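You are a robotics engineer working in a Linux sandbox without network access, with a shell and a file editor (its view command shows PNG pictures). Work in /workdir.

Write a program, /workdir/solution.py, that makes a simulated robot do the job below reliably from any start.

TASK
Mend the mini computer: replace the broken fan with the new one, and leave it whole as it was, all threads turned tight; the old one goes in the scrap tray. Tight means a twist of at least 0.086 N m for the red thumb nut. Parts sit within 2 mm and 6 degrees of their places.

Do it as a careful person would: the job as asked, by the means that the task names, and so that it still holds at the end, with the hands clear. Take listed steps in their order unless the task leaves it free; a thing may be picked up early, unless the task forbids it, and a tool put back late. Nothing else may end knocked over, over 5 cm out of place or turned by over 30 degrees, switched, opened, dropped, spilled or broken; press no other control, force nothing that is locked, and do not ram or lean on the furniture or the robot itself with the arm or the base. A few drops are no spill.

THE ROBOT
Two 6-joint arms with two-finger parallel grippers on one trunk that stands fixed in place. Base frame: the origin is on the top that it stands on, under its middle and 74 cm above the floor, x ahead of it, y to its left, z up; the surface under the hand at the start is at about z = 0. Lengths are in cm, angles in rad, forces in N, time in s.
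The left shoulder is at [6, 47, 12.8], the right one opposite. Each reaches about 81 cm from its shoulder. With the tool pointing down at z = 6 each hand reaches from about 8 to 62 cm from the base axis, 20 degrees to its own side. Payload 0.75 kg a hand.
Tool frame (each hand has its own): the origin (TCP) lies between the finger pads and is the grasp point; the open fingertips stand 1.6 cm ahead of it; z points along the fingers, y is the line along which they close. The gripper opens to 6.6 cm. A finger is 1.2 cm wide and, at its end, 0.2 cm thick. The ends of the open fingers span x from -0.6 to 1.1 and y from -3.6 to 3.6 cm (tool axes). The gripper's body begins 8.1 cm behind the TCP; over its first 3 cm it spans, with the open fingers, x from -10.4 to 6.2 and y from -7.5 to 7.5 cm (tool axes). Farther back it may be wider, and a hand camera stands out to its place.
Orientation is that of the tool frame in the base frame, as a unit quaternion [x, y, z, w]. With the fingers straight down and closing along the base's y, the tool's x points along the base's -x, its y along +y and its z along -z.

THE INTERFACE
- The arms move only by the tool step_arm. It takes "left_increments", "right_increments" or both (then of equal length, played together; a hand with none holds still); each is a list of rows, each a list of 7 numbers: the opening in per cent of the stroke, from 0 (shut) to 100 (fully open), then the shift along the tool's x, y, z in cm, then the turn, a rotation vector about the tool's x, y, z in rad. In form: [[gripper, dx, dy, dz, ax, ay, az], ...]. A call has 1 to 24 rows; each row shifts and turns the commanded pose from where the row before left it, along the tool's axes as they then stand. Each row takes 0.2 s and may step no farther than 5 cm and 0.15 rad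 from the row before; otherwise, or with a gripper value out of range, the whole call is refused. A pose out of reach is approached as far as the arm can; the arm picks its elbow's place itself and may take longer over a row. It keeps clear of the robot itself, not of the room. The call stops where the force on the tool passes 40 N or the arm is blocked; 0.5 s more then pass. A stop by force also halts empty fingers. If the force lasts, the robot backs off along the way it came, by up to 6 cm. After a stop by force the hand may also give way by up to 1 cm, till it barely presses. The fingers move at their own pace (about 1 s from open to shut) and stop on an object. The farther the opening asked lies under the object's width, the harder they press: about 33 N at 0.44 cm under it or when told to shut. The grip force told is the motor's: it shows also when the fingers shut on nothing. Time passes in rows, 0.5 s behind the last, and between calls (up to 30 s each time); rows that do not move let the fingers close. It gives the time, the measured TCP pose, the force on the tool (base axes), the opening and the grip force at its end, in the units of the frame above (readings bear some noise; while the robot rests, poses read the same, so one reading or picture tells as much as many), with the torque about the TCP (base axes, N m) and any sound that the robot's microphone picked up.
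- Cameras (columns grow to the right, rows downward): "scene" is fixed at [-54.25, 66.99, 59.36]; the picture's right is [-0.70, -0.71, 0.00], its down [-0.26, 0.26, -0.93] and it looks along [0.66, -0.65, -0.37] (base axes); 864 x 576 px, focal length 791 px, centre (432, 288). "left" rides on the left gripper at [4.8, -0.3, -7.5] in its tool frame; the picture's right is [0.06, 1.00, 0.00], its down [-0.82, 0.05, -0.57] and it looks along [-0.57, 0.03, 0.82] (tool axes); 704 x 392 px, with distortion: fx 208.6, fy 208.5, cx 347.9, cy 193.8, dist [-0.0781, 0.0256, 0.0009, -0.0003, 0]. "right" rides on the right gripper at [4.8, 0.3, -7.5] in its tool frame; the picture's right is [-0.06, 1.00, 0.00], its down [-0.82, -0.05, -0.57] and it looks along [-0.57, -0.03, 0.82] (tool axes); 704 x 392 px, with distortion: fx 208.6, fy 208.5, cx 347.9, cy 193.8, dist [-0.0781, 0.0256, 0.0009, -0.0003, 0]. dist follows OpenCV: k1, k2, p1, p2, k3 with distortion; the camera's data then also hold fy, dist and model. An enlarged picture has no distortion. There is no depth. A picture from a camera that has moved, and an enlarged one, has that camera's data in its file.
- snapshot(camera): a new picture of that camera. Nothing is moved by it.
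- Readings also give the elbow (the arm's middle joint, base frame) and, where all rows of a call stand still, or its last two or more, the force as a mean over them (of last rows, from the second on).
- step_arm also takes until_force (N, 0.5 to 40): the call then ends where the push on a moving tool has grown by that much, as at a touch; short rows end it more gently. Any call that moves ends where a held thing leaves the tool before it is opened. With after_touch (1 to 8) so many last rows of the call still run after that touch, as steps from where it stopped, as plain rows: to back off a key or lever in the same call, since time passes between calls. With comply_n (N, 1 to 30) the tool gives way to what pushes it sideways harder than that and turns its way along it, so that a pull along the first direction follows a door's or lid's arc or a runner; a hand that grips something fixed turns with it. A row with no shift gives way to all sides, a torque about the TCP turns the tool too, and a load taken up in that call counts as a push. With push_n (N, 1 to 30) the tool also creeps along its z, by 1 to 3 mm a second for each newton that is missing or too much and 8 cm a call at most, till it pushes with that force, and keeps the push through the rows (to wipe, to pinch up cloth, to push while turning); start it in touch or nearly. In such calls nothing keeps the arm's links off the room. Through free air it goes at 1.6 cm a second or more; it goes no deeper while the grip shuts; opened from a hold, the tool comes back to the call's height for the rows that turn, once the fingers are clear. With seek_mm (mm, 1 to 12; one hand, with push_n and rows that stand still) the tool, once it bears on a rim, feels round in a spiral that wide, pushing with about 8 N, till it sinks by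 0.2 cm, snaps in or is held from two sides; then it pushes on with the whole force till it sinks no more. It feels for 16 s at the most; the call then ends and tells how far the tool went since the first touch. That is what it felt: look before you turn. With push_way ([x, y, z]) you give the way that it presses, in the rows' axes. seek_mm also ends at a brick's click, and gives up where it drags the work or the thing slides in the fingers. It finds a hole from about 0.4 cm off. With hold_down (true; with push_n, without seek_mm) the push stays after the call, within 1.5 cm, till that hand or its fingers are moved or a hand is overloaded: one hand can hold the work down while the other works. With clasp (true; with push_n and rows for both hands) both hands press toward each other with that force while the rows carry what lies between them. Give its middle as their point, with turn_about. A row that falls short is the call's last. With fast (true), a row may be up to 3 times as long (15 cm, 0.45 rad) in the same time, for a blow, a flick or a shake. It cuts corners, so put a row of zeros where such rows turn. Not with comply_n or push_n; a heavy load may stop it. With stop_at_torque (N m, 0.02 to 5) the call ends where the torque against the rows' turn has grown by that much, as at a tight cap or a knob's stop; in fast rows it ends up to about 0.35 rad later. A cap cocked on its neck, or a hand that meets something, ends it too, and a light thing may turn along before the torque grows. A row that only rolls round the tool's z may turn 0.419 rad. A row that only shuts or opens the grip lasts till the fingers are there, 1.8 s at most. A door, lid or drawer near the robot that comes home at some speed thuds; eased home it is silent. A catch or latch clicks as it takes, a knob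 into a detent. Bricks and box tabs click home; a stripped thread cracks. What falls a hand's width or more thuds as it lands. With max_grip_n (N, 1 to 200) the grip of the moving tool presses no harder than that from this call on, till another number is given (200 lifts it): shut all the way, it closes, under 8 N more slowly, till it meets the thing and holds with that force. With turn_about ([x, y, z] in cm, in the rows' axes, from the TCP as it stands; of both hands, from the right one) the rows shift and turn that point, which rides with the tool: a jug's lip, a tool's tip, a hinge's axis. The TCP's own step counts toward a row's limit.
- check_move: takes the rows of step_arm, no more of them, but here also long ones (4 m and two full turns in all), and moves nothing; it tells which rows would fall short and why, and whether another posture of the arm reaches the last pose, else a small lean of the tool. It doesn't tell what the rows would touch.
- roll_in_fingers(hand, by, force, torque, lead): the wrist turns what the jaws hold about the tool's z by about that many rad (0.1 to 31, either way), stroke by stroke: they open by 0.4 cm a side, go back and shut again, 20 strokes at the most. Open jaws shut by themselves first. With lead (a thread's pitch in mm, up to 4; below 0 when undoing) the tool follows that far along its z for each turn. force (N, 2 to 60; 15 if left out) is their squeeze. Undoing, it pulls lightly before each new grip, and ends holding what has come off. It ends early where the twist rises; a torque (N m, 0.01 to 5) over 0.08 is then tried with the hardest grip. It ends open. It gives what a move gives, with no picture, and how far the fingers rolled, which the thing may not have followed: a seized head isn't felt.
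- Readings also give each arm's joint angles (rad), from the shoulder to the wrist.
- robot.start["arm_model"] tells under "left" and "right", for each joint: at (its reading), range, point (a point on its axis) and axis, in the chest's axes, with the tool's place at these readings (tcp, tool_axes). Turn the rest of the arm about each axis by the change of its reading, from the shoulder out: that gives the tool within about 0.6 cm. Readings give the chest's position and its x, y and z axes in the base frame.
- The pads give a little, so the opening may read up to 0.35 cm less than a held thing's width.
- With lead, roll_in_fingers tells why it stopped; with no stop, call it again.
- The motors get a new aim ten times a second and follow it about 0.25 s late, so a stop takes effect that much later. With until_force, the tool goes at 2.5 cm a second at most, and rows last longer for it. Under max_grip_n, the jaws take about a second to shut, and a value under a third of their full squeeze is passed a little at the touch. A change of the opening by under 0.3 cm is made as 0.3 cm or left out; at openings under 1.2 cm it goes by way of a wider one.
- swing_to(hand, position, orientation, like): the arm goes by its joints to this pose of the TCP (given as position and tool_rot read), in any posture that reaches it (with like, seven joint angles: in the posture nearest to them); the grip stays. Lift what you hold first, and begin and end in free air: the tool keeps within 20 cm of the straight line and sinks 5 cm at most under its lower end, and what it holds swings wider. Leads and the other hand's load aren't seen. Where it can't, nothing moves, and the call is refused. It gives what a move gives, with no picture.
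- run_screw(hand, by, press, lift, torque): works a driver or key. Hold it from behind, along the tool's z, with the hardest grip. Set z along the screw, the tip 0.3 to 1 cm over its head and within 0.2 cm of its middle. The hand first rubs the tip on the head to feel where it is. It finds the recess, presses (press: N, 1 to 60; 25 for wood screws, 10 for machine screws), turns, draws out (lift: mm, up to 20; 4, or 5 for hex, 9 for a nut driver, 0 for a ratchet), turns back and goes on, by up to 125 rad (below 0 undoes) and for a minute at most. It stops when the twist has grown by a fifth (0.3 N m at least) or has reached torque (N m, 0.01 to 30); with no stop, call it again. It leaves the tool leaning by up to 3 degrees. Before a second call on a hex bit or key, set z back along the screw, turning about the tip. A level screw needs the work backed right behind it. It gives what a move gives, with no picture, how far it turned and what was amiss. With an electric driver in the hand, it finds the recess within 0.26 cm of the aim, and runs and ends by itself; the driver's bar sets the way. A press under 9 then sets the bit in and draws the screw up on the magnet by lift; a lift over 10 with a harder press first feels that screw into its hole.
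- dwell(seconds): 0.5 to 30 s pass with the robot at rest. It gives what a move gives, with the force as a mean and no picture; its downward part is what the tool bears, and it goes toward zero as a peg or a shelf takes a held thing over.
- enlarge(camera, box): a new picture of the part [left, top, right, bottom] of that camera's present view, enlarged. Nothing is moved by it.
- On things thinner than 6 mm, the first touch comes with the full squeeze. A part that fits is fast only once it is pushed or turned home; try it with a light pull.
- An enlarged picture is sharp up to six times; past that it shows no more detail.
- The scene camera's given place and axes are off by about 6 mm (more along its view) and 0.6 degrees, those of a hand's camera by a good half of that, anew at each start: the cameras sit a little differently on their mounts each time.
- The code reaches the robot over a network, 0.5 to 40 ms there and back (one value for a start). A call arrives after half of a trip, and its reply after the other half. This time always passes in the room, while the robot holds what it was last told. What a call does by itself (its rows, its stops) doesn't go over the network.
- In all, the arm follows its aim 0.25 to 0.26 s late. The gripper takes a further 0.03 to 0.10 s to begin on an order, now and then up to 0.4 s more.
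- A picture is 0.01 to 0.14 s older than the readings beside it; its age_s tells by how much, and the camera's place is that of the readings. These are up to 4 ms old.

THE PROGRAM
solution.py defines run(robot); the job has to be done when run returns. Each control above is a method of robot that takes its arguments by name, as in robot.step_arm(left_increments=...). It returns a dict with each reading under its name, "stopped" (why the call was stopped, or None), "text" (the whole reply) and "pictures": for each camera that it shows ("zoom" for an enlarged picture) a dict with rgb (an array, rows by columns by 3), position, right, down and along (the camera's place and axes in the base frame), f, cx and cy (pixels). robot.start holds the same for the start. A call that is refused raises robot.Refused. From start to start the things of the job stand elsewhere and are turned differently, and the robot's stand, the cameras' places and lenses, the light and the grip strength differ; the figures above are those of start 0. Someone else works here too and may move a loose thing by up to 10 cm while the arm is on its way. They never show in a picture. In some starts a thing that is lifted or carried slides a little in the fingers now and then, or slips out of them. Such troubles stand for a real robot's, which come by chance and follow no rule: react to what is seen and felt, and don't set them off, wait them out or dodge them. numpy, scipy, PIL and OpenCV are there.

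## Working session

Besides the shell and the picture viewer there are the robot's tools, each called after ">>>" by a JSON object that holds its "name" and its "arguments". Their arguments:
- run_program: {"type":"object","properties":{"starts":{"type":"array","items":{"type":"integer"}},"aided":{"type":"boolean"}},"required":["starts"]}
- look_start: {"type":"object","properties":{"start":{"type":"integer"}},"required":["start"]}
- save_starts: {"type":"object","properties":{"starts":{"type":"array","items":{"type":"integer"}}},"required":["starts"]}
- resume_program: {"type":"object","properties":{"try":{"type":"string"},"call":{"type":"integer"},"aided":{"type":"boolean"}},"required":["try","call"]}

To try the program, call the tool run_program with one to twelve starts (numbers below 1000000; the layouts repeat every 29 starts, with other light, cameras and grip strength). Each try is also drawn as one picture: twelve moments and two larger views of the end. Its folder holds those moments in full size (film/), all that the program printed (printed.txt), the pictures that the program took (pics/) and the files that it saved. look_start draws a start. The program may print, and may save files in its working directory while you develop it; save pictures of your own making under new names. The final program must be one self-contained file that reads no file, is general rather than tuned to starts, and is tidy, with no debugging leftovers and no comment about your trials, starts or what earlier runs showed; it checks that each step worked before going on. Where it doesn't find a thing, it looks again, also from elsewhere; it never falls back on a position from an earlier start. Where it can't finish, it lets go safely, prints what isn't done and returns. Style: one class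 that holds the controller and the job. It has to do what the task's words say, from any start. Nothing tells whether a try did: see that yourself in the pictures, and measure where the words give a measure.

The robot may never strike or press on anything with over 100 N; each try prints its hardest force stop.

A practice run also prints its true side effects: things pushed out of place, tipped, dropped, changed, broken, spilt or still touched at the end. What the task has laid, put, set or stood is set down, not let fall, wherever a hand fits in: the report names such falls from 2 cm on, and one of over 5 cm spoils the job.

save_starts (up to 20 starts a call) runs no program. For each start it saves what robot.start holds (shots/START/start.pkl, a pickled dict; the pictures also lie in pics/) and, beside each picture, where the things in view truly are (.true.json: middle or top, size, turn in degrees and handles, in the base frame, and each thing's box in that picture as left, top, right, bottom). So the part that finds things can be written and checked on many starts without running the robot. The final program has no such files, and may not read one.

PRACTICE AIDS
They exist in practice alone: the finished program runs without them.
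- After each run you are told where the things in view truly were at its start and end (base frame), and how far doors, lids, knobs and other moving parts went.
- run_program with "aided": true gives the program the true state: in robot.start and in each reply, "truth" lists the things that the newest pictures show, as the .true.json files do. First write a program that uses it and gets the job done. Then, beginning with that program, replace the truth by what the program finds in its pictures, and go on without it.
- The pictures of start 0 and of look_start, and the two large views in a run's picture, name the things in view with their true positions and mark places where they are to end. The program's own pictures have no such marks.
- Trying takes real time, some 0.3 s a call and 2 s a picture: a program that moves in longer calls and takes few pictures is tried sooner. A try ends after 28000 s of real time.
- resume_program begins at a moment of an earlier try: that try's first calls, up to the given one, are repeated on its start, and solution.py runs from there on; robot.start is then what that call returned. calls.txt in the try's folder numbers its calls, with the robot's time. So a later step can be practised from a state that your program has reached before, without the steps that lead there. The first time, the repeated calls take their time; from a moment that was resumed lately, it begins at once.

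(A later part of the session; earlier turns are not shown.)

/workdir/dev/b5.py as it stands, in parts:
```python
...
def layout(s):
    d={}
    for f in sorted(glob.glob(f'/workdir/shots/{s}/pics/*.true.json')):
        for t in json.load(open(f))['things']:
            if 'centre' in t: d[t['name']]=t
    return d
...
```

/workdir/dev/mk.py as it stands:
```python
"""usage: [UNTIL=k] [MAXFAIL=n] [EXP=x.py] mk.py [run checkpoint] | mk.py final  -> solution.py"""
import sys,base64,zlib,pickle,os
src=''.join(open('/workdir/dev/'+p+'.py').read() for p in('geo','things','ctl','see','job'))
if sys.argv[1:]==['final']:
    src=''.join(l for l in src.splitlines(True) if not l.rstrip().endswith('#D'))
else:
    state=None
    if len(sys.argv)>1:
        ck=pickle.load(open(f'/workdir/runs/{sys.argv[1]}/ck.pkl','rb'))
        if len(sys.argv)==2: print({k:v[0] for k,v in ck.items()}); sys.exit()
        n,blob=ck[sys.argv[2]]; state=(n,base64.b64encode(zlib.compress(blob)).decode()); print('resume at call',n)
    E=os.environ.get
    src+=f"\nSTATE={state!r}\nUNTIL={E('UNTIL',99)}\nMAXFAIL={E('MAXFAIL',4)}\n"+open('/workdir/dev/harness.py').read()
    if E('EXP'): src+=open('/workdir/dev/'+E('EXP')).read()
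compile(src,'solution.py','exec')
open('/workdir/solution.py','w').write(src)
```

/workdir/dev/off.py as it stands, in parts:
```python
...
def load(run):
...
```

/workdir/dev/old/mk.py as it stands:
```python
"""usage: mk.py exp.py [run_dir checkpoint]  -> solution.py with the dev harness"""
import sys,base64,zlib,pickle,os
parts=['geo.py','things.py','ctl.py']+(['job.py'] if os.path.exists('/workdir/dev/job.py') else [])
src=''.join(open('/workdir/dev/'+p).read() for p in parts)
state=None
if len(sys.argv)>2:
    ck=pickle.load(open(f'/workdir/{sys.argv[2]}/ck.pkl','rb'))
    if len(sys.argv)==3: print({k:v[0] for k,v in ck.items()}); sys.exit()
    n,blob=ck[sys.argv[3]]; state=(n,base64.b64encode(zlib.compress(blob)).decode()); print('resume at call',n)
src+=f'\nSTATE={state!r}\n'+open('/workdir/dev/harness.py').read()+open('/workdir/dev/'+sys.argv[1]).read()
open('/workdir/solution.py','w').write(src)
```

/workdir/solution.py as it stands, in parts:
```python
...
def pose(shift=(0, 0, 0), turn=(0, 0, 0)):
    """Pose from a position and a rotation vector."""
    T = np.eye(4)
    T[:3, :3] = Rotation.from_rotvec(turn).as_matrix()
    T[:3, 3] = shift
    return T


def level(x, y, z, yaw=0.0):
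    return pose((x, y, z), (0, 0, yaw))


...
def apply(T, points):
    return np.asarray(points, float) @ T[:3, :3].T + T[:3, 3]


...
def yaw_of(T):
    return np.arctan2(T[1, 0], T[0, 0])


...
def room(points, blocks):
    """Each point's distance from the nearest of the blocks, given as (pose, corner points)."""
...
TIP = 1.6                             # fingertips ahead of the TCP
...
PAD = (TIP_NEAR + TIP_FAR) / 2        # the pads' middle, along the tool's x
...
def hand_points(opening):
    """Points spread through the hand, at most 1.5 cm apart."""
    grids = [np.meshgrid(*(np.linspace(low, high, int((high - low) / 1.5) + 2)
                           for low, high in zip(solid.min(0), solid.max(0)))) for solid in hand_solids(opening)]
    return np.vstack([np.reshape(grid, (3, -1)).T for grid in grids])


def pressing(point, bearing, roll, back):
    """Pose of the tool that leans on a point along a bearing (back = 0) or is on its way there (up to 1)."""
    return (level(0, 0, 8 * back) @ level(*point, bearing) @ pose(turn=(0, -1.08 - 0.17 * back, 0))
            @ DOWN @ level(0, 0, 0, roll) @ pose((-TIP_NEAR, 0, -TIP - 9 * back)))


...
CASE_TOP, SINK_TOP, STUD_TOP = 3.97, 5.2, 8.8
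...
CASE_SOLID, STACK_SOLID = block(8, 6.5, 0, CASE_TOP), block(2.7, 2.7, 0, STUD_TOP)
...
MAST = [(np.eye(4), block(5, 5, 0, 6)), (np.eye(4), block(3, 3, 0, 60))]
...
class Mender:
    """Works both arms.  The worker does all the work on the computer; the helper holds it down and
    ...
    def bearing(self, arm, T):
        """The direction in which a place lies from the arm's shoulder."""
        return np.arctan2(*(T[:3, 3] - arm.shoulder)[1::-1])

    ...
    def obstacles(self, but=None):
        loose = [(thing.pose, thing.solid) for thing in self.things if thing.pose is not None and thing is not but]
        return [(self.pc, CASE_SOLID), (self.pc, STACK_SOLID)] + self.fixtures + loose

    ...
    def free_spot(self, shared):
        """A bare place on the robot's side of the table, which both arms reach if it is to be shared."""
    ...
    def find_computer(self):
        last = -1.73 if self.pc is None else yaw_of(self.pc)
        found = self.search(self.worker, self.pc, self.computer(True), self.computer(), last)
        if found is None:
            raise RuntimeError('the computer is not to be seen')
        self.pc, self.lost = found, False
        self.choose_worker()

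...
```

```bash
cd /workdir; sed -n 271,520p dev/job.py; cat dev/p3.py dev/off.py dev/v.py dev/sl.py dev/b7.py
```

```text
    def approach_nut(self, nut):
        arm = self.worker
        arm.held = None
        self.jaws(arm, nut.width + 1.3)
        self.travel(arm, self.over_nut(nut, 0, 2.5))
        self.see_computer(arm, 1.5)
        self.settle(arm, self.over_nut(nut, 0, 1.4), 0.25, 0.3)

    def take_nut(self, nut, roll, force):
        """Grip a nut on its stud with the wrist rolled to that angle.  Gives its height over its seat."""
        arm = self.worker
        self.roll(arm, roll)
        rise = self.see_nut(arm, nut)
        goal = self.over_nut(nut, roll)
        miss = twist(inv(goal) @ self.tool(arm))
        if np.hypot(*miss[:2]) > 0.09 or abs(miss[2]) > 0.18:
            self.settle(arm, goal, 0.1, 0.18)
        self.close_on(arm, nut, self.pc @ nut.place, force)
        return rise

    def unscrew(self, nut):
        arm = self.worker
        self.approach_nut(nut)
        for stroke in range(14):
            rise = self.take_nut(nut, -ROLL, LIGHT if stroke else HARDEST)
            self.roll(arm, ROLL)
            if rise > THREAD - 0.09:
                before = self.tool(arm)[2, 3]
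                self.dip(arm, -1.6)
                print('  pull', round(self.tool(arm)[2, 3] - before, 2), self.lift(arm))  #D
                if self.tool(arm)[2, 3] > before + 0.6:
                    nut.place = None
                    self.rise(arm, CLEAR)
                    self.see_load(arm)
                    return
                self.dip(arm, 1.6)
            self.let_go(arm)
        raise RuntimeError('a thumb nut does not come off')

    def run_down(self, nut):
        """Spin a nut down its thread with a light grip till it is near its seat."""
        arm = self.worker
        for _ in range(12):
            if self.take_nut(nut, ROLL, LIGHT) < 0.11:
                return self.let_go(arm)
            self.dip(arm, 0.4)
            self.roll(arm, -ROLL)
            self.dip(arm, -0.4)
            self.let_go(arm)
        raise RuntimeError('a thumb nut does not go down its thread')

    def turn_on(self, angle):
        """Roll the worker's wrist the tightening way.  Gives the torque against it, friction included."""
        arm = self.worker
        self.play(arm, [arm.aim - angle * np.eye(6)[5]] * 2)
        return -forward(arm, self.joints(arm))[0][:3, 2] @ self.now[arm.hand + '_wrist_torque']

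    def tighten(self, nut):
        """Turn a nut that is near its seat in small steps till its twist is well over what is asked."""
        arm = self.worker
        self.roll(arm, ROLL)
        friction = np.mean([self.turn_on(0.12) for _ in range(10)][1:])
        print('  friction', round(friction, 3))  #D
        for _ in range(4):
            self.take_nut(nut, ROLL, HARDEST)
            twists, tight = [0.0], False
            while arm.aim[5] > 0.25 - ROLL and not tight:
                twists.append(self.turn_on(0.08 if twists[-1] > 0.05 else 0.25) - friction)
                tight = np.mean(twists[-2:]) > 1.9 * TIGHT or min(twists[-7:]) > 1.2 * TIGHT
            print('  twists', np.round(twists, 2), self.width(arm))  #D
            self.let_go(arm)
            if tight and self.see_nut(arm, nut) < 0.16:
                print(f'Thumb nut tightened to about {np.mean(twists[-2:]):.2f} N m.')
                return
            if tight:
                self.unscrew(nut)
                raise RuntimeError('a thumb nut had jammed above its seat')
        raise RuntimeError('a thumb nut does not get tight')

    # ------------------------------------------------------------ the steps
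    def survey(self):
        if self.pc is None:
            self.find_computer()
        for arm in (self.helper, self.worker):
            if arm.pc is None:
                self.gauge(arm)
        self.align_arms()
        self.pc = self.worker.pc
        self.choose_worker()
        self.align_scene()
        for thing in (self.tray, self.new_fan):
            if thing.pose is None:
                self.find(self.helper, thing)

    def take_off(self, thing):
        """Take the top thing off the studs and stand it on the table."""
        if thing.place is not None:
            (self.lift_off if thing.stud is None else self.unscrew)(thing)
            self.set_down(self.worker)

    def scrap(self, fan):
        """Take the fan off the studs and lay it in the tray."""
        def inside():
            return fan.pose is not None and (np.abs(apply(inv(self.tray.pose), fan.pose[:3, 3])) < (2.7, 3.7, 1.3)).all()
        if inside():
            return
        if fan.place is not None:
            self.lift_off(fan)
        arm = self.arm_for(self.tray.pose, self.worker)
        self.fetch(arm, fan)
        self.travel(arm, level(*self.tray.pose[:2, 3], 22, self.bearing(arm, self.tray.pose)) @ level(3.5, 0, 0) @ DOWN)
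        self.see_loose(arm, self.tray, 3.0)
        turn = yaw_of(inv(arm.hold) @ DOWN)
        self.lay(arm, [flat(self.tray.pose, TRAY_FLOOR) @ level(0, 0, 0, yaw - turn) for yaw in (0, np.pi)], self.tray)
        self.rise(arm, 20)
        self.see_loose(arm, fan, 1.0)
        self.see_loose(arm, self.tray, 1.0)
        if not inside():
            raise RuntimeError(f'the {fan.name} is not in the tray')

    def fit_plate(self, plate):
        arm, seat = self.worker, self.seat(plate)
        if plate.place is None:
            self.fetch(arm, plate)
            self.put_on(plate)
        else:
            self.take_plate(plate, max((grip_on(plate, yaw, plate.binding) for yaw in QUARTERS),
                                       key=lambda grip: self.ease(arm, self.pc @ plate.place @ grip)))
        if not self.slide(plate, seat[2, 3], 32) and apply(plate.place, STUDS)[:, 2].min() > STUD_TOP - 0.15:
            plate.place = None
            raise RuntimeError(f'the {plate.name} does not go down the studs')
        self.relax(arm)
        self.let_go(arm)
        self.rise(arm, 11)
        self.see_plate(arm, plate)
        off = apply(plate.place, STUDS) - apply(seat, STUDS)
        if np.abs(off).max() > 0.14:
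            plate.binding = STUDS[off[:, 2].argmax()] if np.ptp(off[:, 2]) > 0.1 else plate.binding
            raise RuntimeError(f'the {plate.name} is not home')
        plate.place = seat

    def screw_on(self, nut):
        arm = self.worker
        if nut.place is None:
            self.fetch(arm, nut)
            self.put_on(nut)
            self.relax(arm)
            self.let_go(arm)
        self.approach_nut(nut)
        try:
            self.run_down(nut)
        except RuntimeError as trouble:       # as when the nut meets its seat in the middle of a stroke
            print('Trouble:', trouble)
            if nut.place is None or self.lost:
                raise
            self.approach_nut(nut)
        self.tighten(nut)

    def withdraw(self):
        for arm in self.arms:
            self.park(arm)

    # ------------------------------------------------------------ the job
    def free_hands(self):
        """Stop all pushing, let go of what sits on the studs, note what has slipped out, and rise."""
        for arm in (self.worker, self.helper):
            if arm is self.helper:
                self.let_up()
            if arm.parked:
                continue
            thing = arm.held
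            self.relax(arm)
            if thing is None or thing.place is not None:
                self.let_go(arm)
            elif not self.holds(arm, thing):
                thing.pose, thing.astray = flat(self.tool(arm) @ arm.hold), True
                self.let_go(arm)
            self.rise(arm, CLEAR)

    def regain(self):
        """After a step went wrong: free the hands, look for what has been moved or dropped, and stand on
        the table what lies on its side or on the computer."""
        self.free_hands()
        if self.lost:
            self.find_computer()
        for thing in self.things:
            if thing.astray:
                self.find(self.arm_for(thing.pose, self.worker), thing)
        for arm in self.arms:
            if arm.held is not None:
                self.set_down(arm, shared=arm is self.helper or arm.held is self.old_fan)
        for thing in self.things:
            if thing.pose is not None and (thing.lying or thing.pose[2, 3] > CASE_TOP - 1):
                arm = self.arm_for(thing.pose, self.worker)
                self.pick_up(arm, thing)
                self.set_down(arm, shared=arm is self.helper)

    def attempt(self, step, things):
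        """Do a step, trying again from wherever a failed try has left things.  Tells whether it is done."""
        for tries in range(8):
            try:
                if tries:
                    self.regain()
                step(*things)
                return True
            except (RuntimeError, self.robot.Refused) as trouble:
                print('Trouble:', trouble)
                fail(self, trouble)  #D
        return False

    def give_up(self):
        """Set down what the hands hold and take them away."""
        with suppress(RuntimeError, self.robot.Refused):
            self.free_hands()
        for arm in self.arms:
            with suppress(RuntimeError, self.robot.Refused):
                if arm.held is not None:
                    self.set_down(arm, shared=arm is self.helper)
                self.park(arm)

    def mend(self):
        first, second = self.nuts
        steps = [('find the things', self.survey),
                 ('undo the first nut', self.take_off, first),
                 ('undo the second nut', self.take_off, second),
                 ('take off the guard', self.take_off, self.guard),
                 ('take off the filter', self.take_off, self.filter),
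                 ('scrap the broken fan', self.scrap, self.old_fan),
                 ('fit the new fan', self.fit_plate, self.new_fan),
                 ('fit the filter', self.fit_plate, self.filter),
                 ('fit the guard', self.fit_plate, self.guard),
                 ('screw on the first nut', self.screw_on, first),
                 ('screw on the second nut', self.screw_on, second),
                 ('withdraw the hands', self.withdraw)]
        for done, (_, step, *things) in enumerate(steps):
            if not begin(self, done, steps[done][0]): continue  #D
            if not self.attempt(step, things):
                self.give_up()
                print('Not done:', '; '.join(name for name, *_ in steps[done:]))
                return
        print('The computer is mended.')


def run(robot):
    Mender(robot).mend()
__name__='x'
exec(open('/workdir/dev/b5.py').read())
exec(open('/workdir/solution.py').read())
print=_print
import time
for s in map(int,sys.argv[1:] or range(29)):
    d=layout(s); st=pickle.load(open(f'/workdir/shots/{s}/start.pkl','rb'))
    m=Mender(SimpleNamespace(start=st)); P=lambda n:level(*d[n]['centre'][:2],0,np.radians(d[n]['yaw']))
    m.search=lambda *a:P('mini computer'); m.find_computer()
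    m.new_fan.pose=P('new fan'); m.tray.pose=P('scrap tray') if 'scrap tray' in d else None
    for th in (*m.nuts,m.guard,m.filter):
        th.place=None; th.pose=m.free_spot(False)
    print(s,end=' ')
    t=time.process_time(); grip,*press=m.plan_hold(m.old_fan); t=time.process_time()-t
    arm=m.helper; outset=pressing(*press,1); wrist=pose(apply(outset,WRIST))
    q0=inverse(arm,level(*wrist[:2,3],19,m.bearing(arm,wrist))@DOWN,np.array([arm.aim[0],0,1.3,0,1.8,0]))
    q=inverse(arm,outset,np.r_[q0[:3],0,-.8,0]); qs=[q]
    for b in(.8,.6,.4,.2,0): qs.append(inverse(arm,pressing(*press,b),qs[-1]))
    low=min(apply(forward(arm,q0+(q-q0)*k)[0],hand_points(0))[:,2].min() for k in np.linspace(0,1,11))
    print('      t',round(t,1),qs[0].round(1),qs[-1].round(1),'low',low.round(1),flush=True)
# offline helpers
import pickle,sys,os
exec(open('/workdir/dev/geo.py').read()); exec(open('/workdir/dev/things.py').read())
np.set_printoptions(precision=3,suppress=True,linewidth=200)
def load(run):
    out={}
    for v in pickle.load(open(f'/workdir/runs/{run}/views.pkl','rb')):
        pic=dict(v['pic'],rgb=cv2.imdecode(v['png'],1))
        w=view_of(pic,v['camera']); w.free=cv2.imdecode(v['free'],0)
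        for k in v:
            if k not in('pic','png','free','camera'): setattr(w,k,v[k])
        out[v['tag']]=w
    return out
def overlay(view,items,name=None,s=2):
    im=cv2.resize(view.rgb[...,::-1].copy(),None,fx=s,fy=s,interpolation=cv2.INTER_CUBIC)
    for o,T in items:
        for u in project(view.pic,apply(T,showing(view,o,T)[:,:3])): cv2.circle(im,tuple(np.round((u*s+(s-1)/2)*16).astype(int)),14,(0,255,0),-1,cv2.LINE_AA,4)
    if name: cv2.imwrite(name,im)
    return im
def rect(view,T,z,half,cell,c=(0,0)):
    g=np.arange(-half,half+cell/2,cell); x,y=np.meshgrid(g+c[0],-g+c[1])
    u=project(view.pic,apply(T,np.stack([x,y,0*x+z],-1))).astype(np.float32)
    return cv2.remap(view.rgb[...,::-1].copy(),u[...,0],u[...,1],cv2.INTER_CUBIC)
def grid(ims,cols,name,w=None):
    if w: ims=[cv2.resize(i,(w,int(w*i.shape[0]/i.shape[1])),interpolation=cv2.INTER_AREA) for i in ims]
    H=max(i.shape[0] for i in ims); W=max(i.shape[1] for i in ims)
    out=np.zeros((H*((len(ims)+cols-1)//cols),W*cols,3),np.uint8)
    for k,i in enumerate(ims): out[k//cols*H:k//cols*H+i.shape[0],k%cols*W:k%cols*W+i.shape[1]]=i
    cv2.imwrite(name,out)
def shape_fit(model,theta,views,Ts,reaches=(4,3,2,2),sig=None,hide=None,fixT=False):
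    """model(theta)->outline (fixed point count). joint fit of theta and poses"""
    theta=np.array(theta,float); t0=theta.copy(); n=len(theta); Ts=list(Ts)
    sig=np.full(n,.3) if sig is None else np.array(sig)
    for reach in reaches:
        o=model(theta); data=[]
        for v,T in zip(views,Ts):
            w=hide(v,T) if hide else v
            oo=np.c_[o[:,:9]]; s=showing(w,oo,T)
            idx=np.nonzero((oo[:,None,:6]==s[None,:,:6]).all(2).any(1))[0]
            e,nn,f=nearest_edges(w,o[idx],T,reach); data.append((idx[f],e[f],nn[f]))
        def res(x):
            o=model(x[:n]); out=[(x[:n]-t0)/sig*.3]
            for k,(v,T,(idx,e,nn)) in enumerate(zip(views,Ts,data)):
                Tk=T if fixT else nudge(T,x[n+6*k:n+6*k+6])
                out.append(((e-project(v.pic,apply(Tk,o[idx,:3])))*nn).sum(1))
            return np.concatenate(out)
        r=least_squares(res,np.r_[theta,np.zeros(0 if fixT else 6*len(Ts))],loss='cauchy',f_scale=.3*reach,x_scale='jac')
        theta=r.x[:n]
        if not fixT: Ts=[nudge(T,r.x[n+6*k:n+6*k+6]) for k,T in enumerate(Ts)]
    print('theta',theta,'median px',np.median(np.abs(r.fun[n:])).round(2))
    return theta,Ts
exec(open('/workdir/dev/off.py').read())
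V=load(sys.argv[1])
if len(sys.argv)==2: print(list(V)); sys.exit()
ims=[]
for k in sys.argv[4:]:
    im=overlay(V[k],getattr(V[k],'items',[]) if os.environ.get('O') else []); cv2.putText(im,k,(8,40),0,1.3,(0,255,255),2); ims.append(im)
grid(ims,int(sys.argv[2]),'/workdir/m1.png',int(sys.argv[3]))
"""usage: sl.py run step.. -> compact log of these steps"""
import sys,re
st=None
for l in open(f'/workdir/runs/{sys.argv[1]}/log.txt'):
    if l.startswith('====='): st=l.split()[1]
    if st in sys.argv[2:]:
        if l.startswith((' pc',' load','CK','  settle',' loose','  scan','FAIL')) : continue
        l=re.sub(r'\s+',' ',l).replace('[ ','[').replace(' ]',']').replace('-0. ','0 ').replace(' 0. ',' 0 ')
        if l.startswith(' slide'):
            l=re.sub(r'\] \[(\S+) (\S+) \S+ ',r'] xy[\1 \2] r[',l,count=1); l=l.replace(' slide ','s').replace('studs ','').replace('lift ','L')
            l=re.sub(r'miss \[\S+ \S+ (\S+) [^\]]*\]',r'mz \1',l); l=re.sub(r'pivot \[\S+ \S+ \S+ (\S+ \S+) \S+\]',r'pv[\1]',l); l=re.sub(r'case \[\S+ \S+ (\S+ \S+ \S+) \S+\]',r'c[\1]',l)
        print(l[:170])
__name__='x'
exec(open('/workdir/dev/b5.py').read())
for s in range(29):
    d=layout(s); t=d['mini computer']; P=level(*t['centre'][:2],0,np.radians(t['yaw']))
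    N=apply(P,[(2,2,0),(-2,-2,0)])[:,:2]
    D=lambda p:[round(float(np.hypot(p[0]-6,p[1]-y)),1) for y in(47,-47)]
    nd=np.max([D(n) for n in N],0); w=int(nd[1]<nd[0]); sh=np.array([6,(-47,47)[w]])-P[:2,3]
    off=np.degrees(wrap(np.arctan2(sh[1],sh[0])-np.radians(t['yaw']+225)))
    g=lambda n:(np.round(d[n]['centre'][:2]).astype(int).tolist(),D(d[n]['centre'])) if n in d else None
    print(s,np.round(t['centre'][:2]),round(t['yaw']),'nuts',nd,'LR'[w],'holder-stud',round(off),'fan',g('new fan'),'tray',g('scrap tray'),'leafgap',round(gap(corners(t),corners(d['leaflet'])),1) if 'leaflet' in d else None)
```

```bash
cd /workdir; python3 dev/mk.py; (python3 dev/p3.py 1 2 3 5 6 7 8 9 10 11 13 14 15 > p3a.txt 2>&1 &) ; python3 dev/p3.py 16 17 18 19 20 21 22 23 24 25 26 27 28 > p3b.txt 2>&1; sleep 20; cat p3a.txt p3b.txt | cut -c1-150
```

```text
1   plan [ 1.8 -4.8  4. ] spin 0.4 roll 0 gap 1.33 fixed 1.33 pull 28.0 0.0 0.33
      t 12.1 [ 1.   0.2  2.1 -1.2 -0.7 -0.9] [ 1.2  0.5  1.8 -1.2 -0.5 -0.9] low 12.4
2   plan [ 1.2 -4.8  4. ] spin -0.0 roll 0.5 gap 1.42 fixed 1.42 pull 28.0 0.0 0.49
      t 15.7 [ 1.2 -0.1  2.5  0.  -0.5 -0.5] [ 1.2  0.3  2.2 -0.  -0.4 -0.5] low 12.1
3   plan [ 1.8 -4.8  4. ] spin -0.0 roll 0.5 gap 1.46 fixed 1.5 pull 28.0 0.0 0.87
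      t 12.8 [ 1.3 -0.1  2.5 -0.2 -0.5 -0.6] [ 1.3  0.4  2.1 -0.1 -0.4 -0.6] low 12.2
5   plan [-4.8 -4.8  4. ] spin -0.2 roll 0 gap 1.46 fixed 1.98 pull 28.0 3.14 0.29
      t 14.3 [ 1.  -0.4  2.7 -1.  -0.6  0.7] [ 1.2  0.2  2.4 -0.5 -0.6  0.3] low 12.4
6   plan [-4.8 -4.8  4. ] spin -0.0 roll 0 gap 1.23 fixed 2.1 pull 28.0 3.14 0.4
      t 19.3 [ 1.1 -0.2  2.6  0.1 -0.4 -0.1] [ 1.1  0.3  2.3  0.  -0.5 -0. ] low 12.2
7   plan [ 2.4 -4.8  4. ] spin 0.2 roll 0 gap 1.01 fixed 1.01 pull 26.7 3.14 2.68
      t 10.7 [ 1.1 -0.2  2.6 -0.6 -0.5 -0.4] [ 1.2  0.3  2.3 -0.3 -0.5 -0.2] low 12.4
8   plan [ 2.4 -4.8  4. ] spin -0.2 roll 0 gap 0.76 fixed 0.76 pull 26.7 3.14 1.78
      t 10.5 [ 1.5  0.   2.3  1.1 -0.7  0.7] [ 1.3  0.4  2.   0.9 -0.5  0.6] low 12.4
9   plan [ 1.8 -4.8  4. ] spin 0.6 roll 0 gap 1.33 fixed 1.33 pull 28.0 0.0 0.74
      t 8.5 [ 1.   0.2  2.  -1.5 -1.  -1. ] [ 1.2  0.5  1.8 -1.5 -0.7 -1. ] low 12.4
10   plan [4.2 3.  4. ] spin -0.0 roll 0 gap 1.03 fixed 1.03 pull 21.0 3.14 2.15
      t 9.7 [ 1.1 -0.3  2.6 -0.2 -0.5 -0.2] [ 1.2  0.3  2.3 -0.1 -0.5 -0.1] low 12.3
11   plan [ 3.  -4.8  4. ] spin -0.2 roll 0 gap 1.1 fixed 1.1 pull 24.8 3.14 1.81
      t 10.2 [ 1.5 -0.   2.4  1.1 -0.7  0.7] [ 1.4  0.4  2.1  0.9 -0.5  0.6] low 12.4
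13   plan [ 3.6 -4.8  4. ] spin 0.4 roll 0 gap 1.09 fixed 1.26 pull 22.9 3.14 2.47
      t 9.7 [ 1.1  0.   2.3 -1.1 -0.7 -0.8] [ 1.2  0.4  2.  -0.9 -0.5 -0.6] low 12.4
14   plan [4.2 3.  4. ] spin 0.4 roll 0 gap 0.86 fixed 0.86 pull 21.0 1.57 0.51
      t 6.4 [ 0.9 -0.1  2.4 -1.3 -0.8 -0.8] [ 1.2  0.3  2.2 -1.  -0.6 -0.6] low 12.4
16   plan [ 3.6 -4.8  4. ] spin 0.2 roll 0 gap 0.83 fixed 0.95 pull 22.9 3.14 2.1
      t 9.9 [ 1.2 -0.   2.3 -0.5 -0.5 -0.3] [ 1.3  0.4  2.  -0.4 -0.4 -0.3] low 12.4
17   plan [ 3.6 -4.2  4. ] spin -0.0 roll -0.5 gap 0.83 fixed 0.83 pull 22.9 3.14 1.65
      t 9.6 [ 1.4  0.1  2.1  0.4 -0.4  0.8] [ 1.3  0.6  1.8  0.4 -0.3  0.9] low 12.4
18   plan [ 1.8 -4.8  4. ] spin 0.2 roll 0 gap 1.33 fixed 1.33 pull 28.0 0.0 0.12
      t 12.8 [ 1.1 -0.   2.3 -0.7 -0.5 -0.5] [ 1.2  0.4  2.  -0.6 -0.4 -0.4] low 12.4
19   plan [ 1.8 -4.8  4. ] spin -0.0 roll 0 gap 0.8 fixed 0.8 pull 28.0 3.14 2.4
      t 12.1 [ 1.4 -0.2  2.5  0.4 -0.5  0.3] [ 1.3  0.3  2.2  0.3 -0.5  0.2] low 12.4
20   plan [ 3.6 -4.8  4. ] spin 0.4 roll 0 gap 1.04 fixed 1.25 pull 22.9 3.14 2.44
      t 10.8 [ 1.  -0.   2.4 -1.1 -0.7 -0.8] [ 1.2  0.4  2.1 -0.9 -0.5 -0.6] low 12.4
21   plan [ 3.6 -3.6  4. ] spin 0.2 roll -0.5 gap 0.83 fixed 0.83 pull 22.9 0.0 0.0
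      t 11.0 [ 1.1 -0.1  2.4 -0.7 -0.6 -0. ] [ 1.2  0.4  2.1 -0.5 -0.5  0.1] low 12.4
22   plan [4.2 3.  4. ] spin 0.4 roll 0 gap 0.84 fixed 0.84 pull 21.0 1.57 0.77
      t 6.6 [ 0.9 -0.   2.3 -1.3 -0.8 -0.8] [ 1.1  0.4  2.1 -1.1 -0.6 -0.7] low 12.4
23   plan [-3.6  2.4  4. ] spin 0.4 roll 0.5 gap 0.24 fixed 0.24 pull 23.8 1.57 0.19
      t 6.6 [ 1.   0.2  2.  -1.4 -0.8 -1.4] [ 1.2  0.5  1.8 -1.3 -0.6 -1.4] low 12.4
24   plan [4.2 3.  4. ] spin 0.2 roll 0 gap 0.89 fixed 0.89 pull 21.0 1.57 0.79
      t 6.9 [ 1.  -0.2  2.6 -1.  -0.6 -0.7] [ 1.2  0.3  2.3 -0.6 -0.6 -0.4] low 12.4
25   plan [4.2 1.8 4. ] spin 0.4 roll 0.5 gap 0.9 fixed 0.9 pull 21.0 0.0 0.29
      t 9.8 [ 0.9  0.2  2.  -1.4 -0.8 -1.4] [ 1.1  0.5  1.8 -1.3 -0.6 -1.4] low 12.4
26   plan [4.2 1.8 4. ] spin 0.4 roll 0.5 gap 0.89 fixed 0.89 pull 21.0 0.0 0.07
      t 7.3 [ 1.   0.2  2.  -1.4 -0.8 -1.5] [ 1.2  0.6  1.7 -1.4 -0.6 -1.5] low 12.4
27   plan [ 1.8 -4.8  4. ] spin -0.0 roll 0 gap 0.69 fixed 0.69 pull 28.0 3.14 2.3
      t 9.4 [ 1.4  0.2  2.1  0.4 -0.4  0.3] [ 1.4  0.6  1.7  0.4 -0.2  0.3] low 12.4
28   plan [-4.8  0.6  4. ] spin -0.2 roll 0.5 gap 1.63 fixed 1.71 pull 30.6 1.57 0.73
      t 9.1 [ 1.1 -0.3  2.6 -0.8 -0.6  0.1] [ 1.3  0.2  2.4 -0.5 -0.6 -0.2] low 12.4
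```

```bash
cd /workdir; cat > dev/p4.py <<'E'
__name__='x'
exec(open('/workdir/dev/b5.py').read())
exec(open('/workdir/solution.py').read())
print=_print
s=int(sys.argv[1])
d=layout(s); st=pickle.load(open(f'/workdir/shots/{s}/start.pkl','rb'))
m=Mender(SimpleNamespace(start=st)); P=lambda n:level(*d[n]['centre'][:2],0,np.radians(d[n]['yaw']))
m.search=lambda *a:P('mini computer'); m.find_computer()
m.new_fan.pose=P('new fan'); m.tray.pose=P('scrap tray') if 'scrap tray' in d else None
for th in (*m.nuts,m.guard,m.filter):
    th.place=None; th.pose=m.free_spot(False)
print([(t.name,t.pose[:2,3].round(1)) for t in m.things if t.pose is not None], m.pc[:2,3], np.degrees(yaw_of(m.pc)))
hand=hand_points(0); doubt = 0.07 * np.linalg.norm(hand - (PAD, 0, TIP), axis=1)
for spot in [(1.8,-4.8),(3.6,-4.8),(4.2,3),(-3.6,2.4),(-4.8,.6),(-4.8,-4.8),(-4.8,2.4),(0,4.2)]:
  for spin in (-.4,0,.4,.8):
    b=m.bearing(m.helper,m.pc)+spin
    points=np.array([apply(pressing(apply(m.pc,(*spot,CASE_TOP)),b,0,back),hand) for back in (0,.4,1)])
    case,*others=m.obstacles()
    behind = apply(m.pc, CASE_SOLID)[:, 0].max() + 2 + 0.5 * points[..., 2] - points[..., 0]
    print(spot,spin,'case %.2f others %.2f mast %.2f behind %.2f'%(room(points[:, doubt>.35], [case]).min(), room(points, others).min(), room(points, MAST).min(),behind.min()))
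E
python3 dev/p4.py 23
```

```text
[('new fan', array([ -3.5, -14.4])), ('dust filter', array([ 0. , 17.5])), ('finger guard', array([ 9., 25.])), ('thumb nut', array([16.5, 27.5])), ('thumb nut', array([ 1., 25.])), ('scrap tray', array([ 20.4, -18.3]))] [14.3 12. ] -177.0
(1.8, -4.8) -0.4 case 0.00 others 0.00 mast 0.00 behind 13.99
(1.8, -4.8) 0 case 0.00 others 0.00 mast 0.00 behind 9.62
(1.8, -4.8) 0.4 case 0.00 others 0.00 mast 2.68 behind 6.22
(1.8, -4.8) 0.8 case 0.00 others 0.00 mast 6.79 behind -0.43
(3.6, -4.8) -0.4 case 0.06 others 0.00 mast 0.00 behind 15.79
(3.6, -4.8) 0 case 0.00 others 0.00 mast 0.00 behind 11.42
(3.6, -4.8) 0.4 case 0.00 others 0.00 mast 1.37 behind 8.02
(3.6, -4.8) 0.8 case 0.00 others 0.00 mast 5.10 behind 1.37
(4.2, 3) -0.4 case 1.49 others 0.00 mast 0.00 behind 15.98
(4.2, 3) 0 case 1.36 others 0.00 mast 0.00 behind 11.61
(4.2, 3) 0.4 case 1.35 others 0.62 mast 0.89 behind 8.21
(4.2, 3) 0.8 case 1.33 others 0.20 mast 4.91 behind 1.56
(-3.6, 2.4) -0.4 case 1.33 others 0.00 mast 0.00 behind 8.22
(-3.6, 2.4) 0 case 1.33 others 0.00 mast 4.41 behind 3.85
(-3.6, 2.4) 0.4 case 1.33 others 0.06 mast 8.14 behind 0.45
(-3.6, 2.4) 0.8 case 1.37 others 0.24 mast 12.27 behind -6.20
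(-4.8, 0.6) -0.4 case 1.18 others 0.00 mast 0.00 behind 7.12
(-4.8, 0.6) 0 case 1.33 others 0.00 mast 5.48 behind 2.75
(-4.8, 0.6) 0.4 case 1.33 others 0.44 mast 9.24 behind -0.65
(-4.8, 0.6) 0.8 case 1.33 others 1.42 mast 13.31 behind -7.30
(-4.8, -4.8) -0.4 case 0.00 others 0.00 mast 0.00 behind 7.40
(-4.8, -4.8) 0 case 0.00 others 0.00 mast 5.46 behind 3.03
(-4.8, -4.8) 0.4 case 0.00 others 0.00 mast 9.06 behind -0.37
(-4.8, -4.8) 0.8 case 1.12 others 1.40 mast 13.14 behind -7.02
(-4.8, 2.4) -0.4 case 1.33 others 0.00 mast 0.00 behind 7.02
(-4.8, 2.4) 0 case 1.33 others 0.60 mast 5.57 behind 2.65
(-4.8, 2.4) 0.4 case 1.37 others 1.15 mast 9.33 behind -0.74
(-4.8, 2.4) 0.8 case 1.48 others 1.44 mast 13.40 behind -7.40
(0, 4.2) -0.4 case 1.33 others 0.00 mast 0.00 behind 11.72
(0, 4.2) 0 case 2.00 others 0.88 mast 1.18 behind 7.35
(0, 4.2) 0.4 case 1.96 others 0.87 mast 4.67 behind 3.96
(0, 4.2) 0.8 case 1.33 others 0.81 mast 8.94 behind -2.70
```

View /workdir/shots/23/pics/000_scene.png

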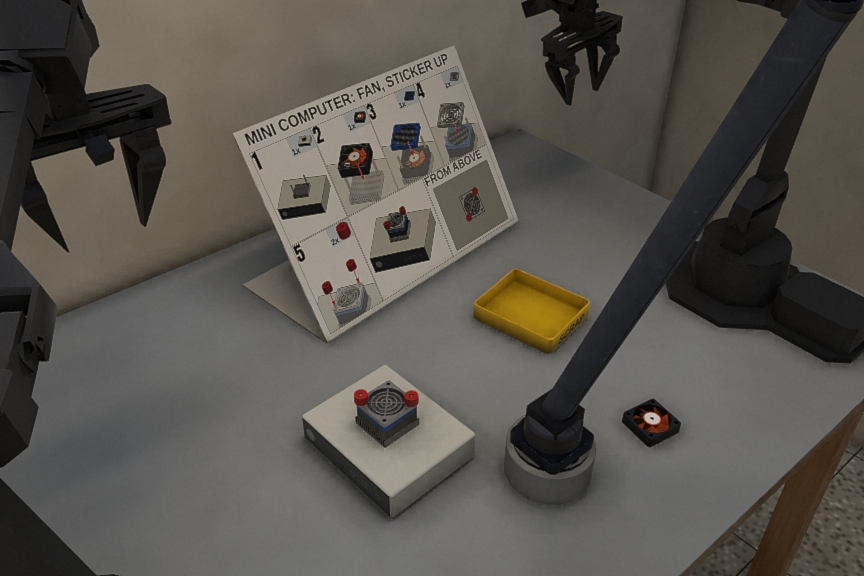

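```bash
cd /workdir; MAXFAIL=6 python3 dev/mk.py
```

```text
(no output)
```

>>> {"name": "run_program", "arguments": {"starts": [4,19,23]}}

```text
start 4: the program ran to its end; ended at 2458 s after 1066 calls; force stops 0; side effects: none; picture: runs/034_start4/film.png
truly, at the start (base frame, cm): mini computer middle [33.2, 4.8, 4.4], turned -96.0 degrees; new fan middle [10.4, -16.8, 0.8], turned -59.0 degrees; dust filter middle [33.2, 4.8, 7.0], turned -96.0 degrees; finger guard middle [33.2, 4.8, 7.5], turned -96.0 degrees; red thumb nut middle [31.5, 7.0, 8.3], turned -96.0 degrees; red thumb nut middle [35.0, 2.6, 8.3], turned -96.0 degrees; broken fan middle [33.2, 4.8, 5.9], turned -96.0 degrees; scrap tray top [16.4, -0.9, 0.4], turned 23.0 degrees; leaflet middle [54.2, 10.1, 13.3], turned -84.0 degrees; scrap tray middle [16.4, -0.9, 1.4], turned 23.0 degrees
truly, at the end (base frame, cm): mini computer middle [33.6, 4.8, 4.4], turned -96.0 degrees; new fan middle [33.6, 4.8, 5.9], turned -96.0 degrees; dust filter middle [33.6, 4.8, 7.0], turned -96.0 degrees; finger guard middle [33.6, 4.8, 7.5], turned -96.0 degrees; red thumb nut middle [31.8, 7.0, 8.3], turned -127.0 degrees; red thumb nut middle [35.4, 2.6, 8.3], turned -116.0 degrees; broken fan middle [16.4, -1.1, 1.2], turned -157.0 degrees; scrap tray top [16.4, -0.9, 0.4], turned 23.0 degrees; leaflet middle [54.2, 10.1, 13.3], turned -84.0 degrees
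4 Trouble: the dust filter binds on the other stud
5 CUT stopped in row 7 (left hand): the arm was blocked; the commanded pose is now the measured one []
5 Trouble: the left arm stopped: stopped in row 7 (left hand): the arm was blocked; the commanded pose is now the measured one
7 Trouble: the dust filter binds on the other stud
9 Thumb nut tightened to about 0.18 N m.
10 Thumb nut tightened to about 0.18 N m.
11 The computer is mended.
11 CK end call 1066 t 2457.7 real 2584

start 19: the program ran to its end; ended at 2318 s after 1003 calls; force stops 0; side effects: none; picture: runs/034_start19/film.png
truly, at the start (base frame, cm): mini computer middle [27.0, 1.7, 4.4], turned -106.0 degrees; new fan middle [6.0, -8.6, 0.8], turned -65.0 degrees; dust filter middle [27.0, 1.7, 7.0], turned -106.0 degrees; finger guard middle [27.0, 1.7, 7.5], turned -106.0 degrees; red thumb nut middle [25.6, 4.2, 8.3], turned -106.0 degrees; red thumb nut middle [28.4, -0.8, 8.3], turned -106.0 degrees; broken fan middle [27.0, 1.7, 5.9], turned -106.0 degrees; scrap tray top [25.6, -28.2, 0.4], turned -94.0 degrees; leaflet middle [51.1, 5.7, 13.3], turned -77.0 degrees; scrap tray middle [25.6, -28.2, 1.4], turned -94.0 degrees
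truly, at the end (base frame, cm): mini computer middle [27.1, 1.7, 4.4], turned -106.0 degrees; new fan middle [27.1, 1.7, 5.9], turned -106.0 degrees; dust filter middle [27.1, 1.7, 7.0], turned -106.0 degrees; finger guard middle [27.1, 1.7, 7.5], turned -106.0 degrees; red thumb nut middle [25.7, 4.1, 8.3], turned 171.0 degrees; red thumb nut middle [28.4, -0.8, 8.3], turned -170.0 degrees; broken fan middle [25.9, -28.0, 1.2], turned -95.0 degrees; scrap tray top [25.6, -28.2, 0.4], turned -94.0 degrees; scrap tray middle [25.6, -28.2, 1.4], turned -94.0 degrees
1 CUT stopped in row 6 (left hand): the held thing left the tool; the commanded pose is now the measured one []
1 Trouble: the left arm stopped: stopped in row 6 (left hand): the held thing left the tool; the commanded pose is now the measured one
5 CUT stopped in row 9 (left hand): the arm was blocked; the commanded pose is now the measured one []
5 Trouble: the left arm stopped: stopped in row 9 (left hand): the arm was blocked; the commanded pose is now the measured one
9 Thumb nut tightened to about 0.18 N m.
10 Thumb nut tightened to about 0.17 N m.
11 The computer is mended.
11 CK end call 1003 t 2318.4 real 2442

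start 23: the program ran to its end; ended at 1709 s after 823 calls; force stops 0; side effects: none; picture: runs/034_start23/film.png
truly, at the start (base frame, cm): mini computer middle [14.3, 12.0, 4.4], turned -177.0 degrees; new fan middle [-3.5, -14.4, 0.8], turned -10.0 degrees; dust filter middle [14.3, 12.0, 7.0], turned -177.0 degrees; finger guard middle [14.3, 12.0, 7.5], turned -177.0 degrees; red thumb nut middle [16.2, 14.1, 8.3], turned -177.0 degrees; red thumb nut middle [12.4, 9.9, 8.3], turned -177.0 degrees; broken fan middle [14.3, 12.0, 5.9], turned -177.0 degrees; scrap tray top [20.4, -18.3, 0.4], turned -78.0 degrees; leaflet middle [46.2, -12.6, 13.3], turned -83.0 degrees; scrap tray middle [20.4, -18.3, 1.4], turned -78.0 degrees
truly, at the end (base frame, cm): mini computer middle [14.0, 12.4, 4.4], turned -177.0 degrees; new fan middle [14.0, 12.4, 5.9], turned -177.0 degrees; dust filter middle [14.0, 12.5, 7.0], turned -177.0 degrees; finger guard middle [13.9, 12.5, 7.5], turned -177.0 degrees; red thumb nut middle [15.9, 14.5, 8.3], turned 162.0 degrees; red thumb nut middle [12.1, 10.3, 8.3], turned 177.0 degrees; broken fan middle [20.6, -18.1, 1.2], turned -168.0 degrees; scrap tray top [20.4, -18.3, 0.4], turned -78.0 degrees; scrap tray middle [20.4, -18.3, 1.4], turned -78.0 degrees; leaflet middle [46.2, -12.6, 13.3], turned -83.0 degrees
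4 CUT stopped in row 10 (left hand): the held thing left the tool; the commanded pose is now the measured one []
4 Trouble: the left arm stopped: stopped in row 10 (left hand): the held thing left the tool; the commanded pose is now the measured one
9 Thumb nut tightened to about 0.21 N m.
10 Thumb nut tightened to about 0.17 N m.
11 The computer is mended.
11 CK end call 823 t 1708.8 real 1949
```

```bash
cd /workdir; for s in 4 19 23; do echo "== $s"; grep -E "^(=====|CK [0-9]|Trouble|FAIL|CUT|SOUND|  aligned|  plan|mount)" runs/034_start$s/log.txt | grep -v ===== | cut -c1-170; done
```

```text
== 4
CK 0 call 0 t 0.0 real 0
mount right [ 4.73  0.49 -6.5 ] [ 0.1   0.12 -0.17] 0.8833333333333333
mount left [ 4.76 -0.53 -7.16] [ 0.11 -0.06  0.11] 0.9916666666666667
  aligned left -0.23 [33.41   4.584] -96.66
  aligned right -0.27 [33.41  4.75] -96.95
CK 1 call 58 t 96.5 real 88
CK 2 call 114 t 238.4 real 265
CK 3 call 175 t 395.8 real 474
  plan [ 1.8 -4.8  4. ] spin -0.0 roll -0.5 gap 1.06 fixed 1.06 pull 28.0 0.0 0.7
CK 4 call 212 t 493.6 real 581
  plan [ 1.8 -4.8  4. ] spin -0.0 roll -0.5 gap 1.02 fixed 1.02 pull 28.0 0.0 0.71
Trouble: the dust filter binds on the other stud
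FAIL at call 265 slide:1253 < lift_off:1265 < take_off:1403 < attempt:1509
  plan [4.8 0.  4. ] spin -0.0 roll -0.5 gap 0.76 fixed 0.76 pull 31.7 1.57 0.86
CK 5 call 345 t 824.0 real 990
  plan [ 1.8 -4.8  4. ] spin 0.2 roll 0 gap 0.92 fixed 0.92 pull 28.0 3.14 2.45
CUT stopped in row 7 (left hand): the arm was blocked; the commanded pose is now the measured one []
Trouble: the left arm stopped: stopped in row 7 (left hand): the arm was blocked; the commanded pose is now the measured one
FAIL at call 411 play:571 < shake:618 < slide:1243 < lift_off:1265 < scrap:1413 < attempt:1509
  plan [ 1.8 -4.8  4. ] spin -0.0 roll -0.5 gap 1.06 fixed 1.06 pull 28.0 0.0 0.69
CK 6 call 514 t 1240.3 real 1440
CK 7 call 606 t 1447.6 real 1666
Trouble: the dust filter binds on the other stud
FAIL at call 653 slide:1253 < fit_plate:1434 < attempt:1509
CK 8 call 705 t 1691.9 real 1860
CK 9 call 751 t 1795.8 real 1947
CK 10 call 908 t 2129.2 real 2249
CK 11 call 1064 t 2451.8 real 2582
== 19
CK 0 call 0 t 0.0 real 0
mount right [ 5.55 -0.25 -8.04] [-0.02  0.08 -0.1 ] 1.0
mount left [ 4.4  -0.33 -6.74] [ 0.08 -0.15 -0.08] 0.9416666666666667
  aligned left 0.22 [27.395  1.826] -105.72
  aligned right 0.13 [27.396  2.046] -106.02
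CK 1 call 59 t 98.2 real 88
CUT stopped in row 6 (left hand): the held thing left the tool; the commanded pose is now the measured one []
Trouble: the left arm stopped: stopped in row 6 (left hand): the held thing left the tool; the commanded pose is now the measured one
FAIL at call 109 play:571 < glide:575 < roll:647 < unscrew:1331 < take_off:1403 < attempt:1509
CK 2 call 139 t 306.9 real 320
CK 3 call 201 t 475.1 real 557
  plan [ 1.8 -4.8  4. ] spin -0.2 roll 0 gap 0.99 fixed 0.99 pull 28.0 3.14 2.4
CK 4 call 242 t 599.8 real 689
  plan [ 1.8 -4.8  4. ] spin -0.0 roll 0 gap 0.84 fixed 0.84 pull 28.0 3.14 2.4
CK 5 call 314 t 774.3 real 901
  plan [ 1.8 -4.8  4. ] spin -0.0 roll 0 gap 0.84 fixed 0.84 pull 28.0 3.14 2.41
CUT stopped in row 9 (left hand): the arm was blocked; the commanded pose is now the measured one []
Trouble: the left arm stopped: stopped in row 9 (left hand): the arm was blocked; the commanded pose is now the measured one
FAIL at call 374 play:571 < shake:618 < slide:1243 < lift_off:1265 < scrap:1413 < attempt:1509
  plan [ 1.8 -4.8  4. ] spin -0.0 roll 0 gap 0.82 fixed 0.82 pull 28.0 3.14 2.4
CK 6 call 500 t 1202.9 real 1368
CK 7 call 579 t 1415.5 real 1572
CK 8 call 641 t 1579.2 real 1737
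CK 9 call 684 t 1672.1 real 1814
CK 10 call 835 t 1972.9 real 2083
CK 11 call 1001 t 2312.2 real 2439
== 23
CK 0 call 0 t 0.0 real 0
mount right [ 5.11 -0.14 -7.78] [ 0.09  0.18 -0.11] 1.0
mount left [ 4.83 -0.64 -7.95] [ 0.12  0.01 -0.14] 0.9916666666666667
  aligned left -0.04 [13.735 12.221] -177.09
  aligned right 0.1 [13.735 11.727] -176.84
CK 1 call 60 t 105.2 real 90
CK 2 call 120 t 268.9 real 285
CK 3 call 182 t 432.2 real 546
  plan [-4.2  3.   4. ] spin 0.2 roll 0.5 gap 1.07 fixed 1.07 pull 21.6 1.57 0.16
CK 4 call 215 t 502.2 real 631
  plan [-4.2  3.   4. ] spin 0.2 roll 0.5 gap 1.06 fixed 1.07 pull 21.6 1.57 0.16
CUT stopped in row 10 (left hand): the held thing left the tool; the commanded pose is now the measured one []
Trouble: the left arm stopped: stopped in row 10 (left hand): the held thing left the tool; the commanded pose is now the measured one
FAIL at call 275 play:571 < move:601 < cross:698 < travel:684 < lay:1083 < set_down:1106 < take_off:1404 < attempt:1509
CK 5 call 281 t 637.6 real 796
  plan [-4.8  3.   4. ] spin 0.2 roll 0.5 gap 0.17 fixed 0.51 pull 21.6 1.57 0.15
CK 6 call 387 t 882.7 real 1034
CK 7 call 470 t 1056.0 real 1200
CK 8 call 519 t 1148.7 real 1295
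CK 9 call 560 t 1232.3 real 1379
CK 10 call 703 t 1474.6 real 1741
CK 11 call 821 t 1703.1 real 1947
```

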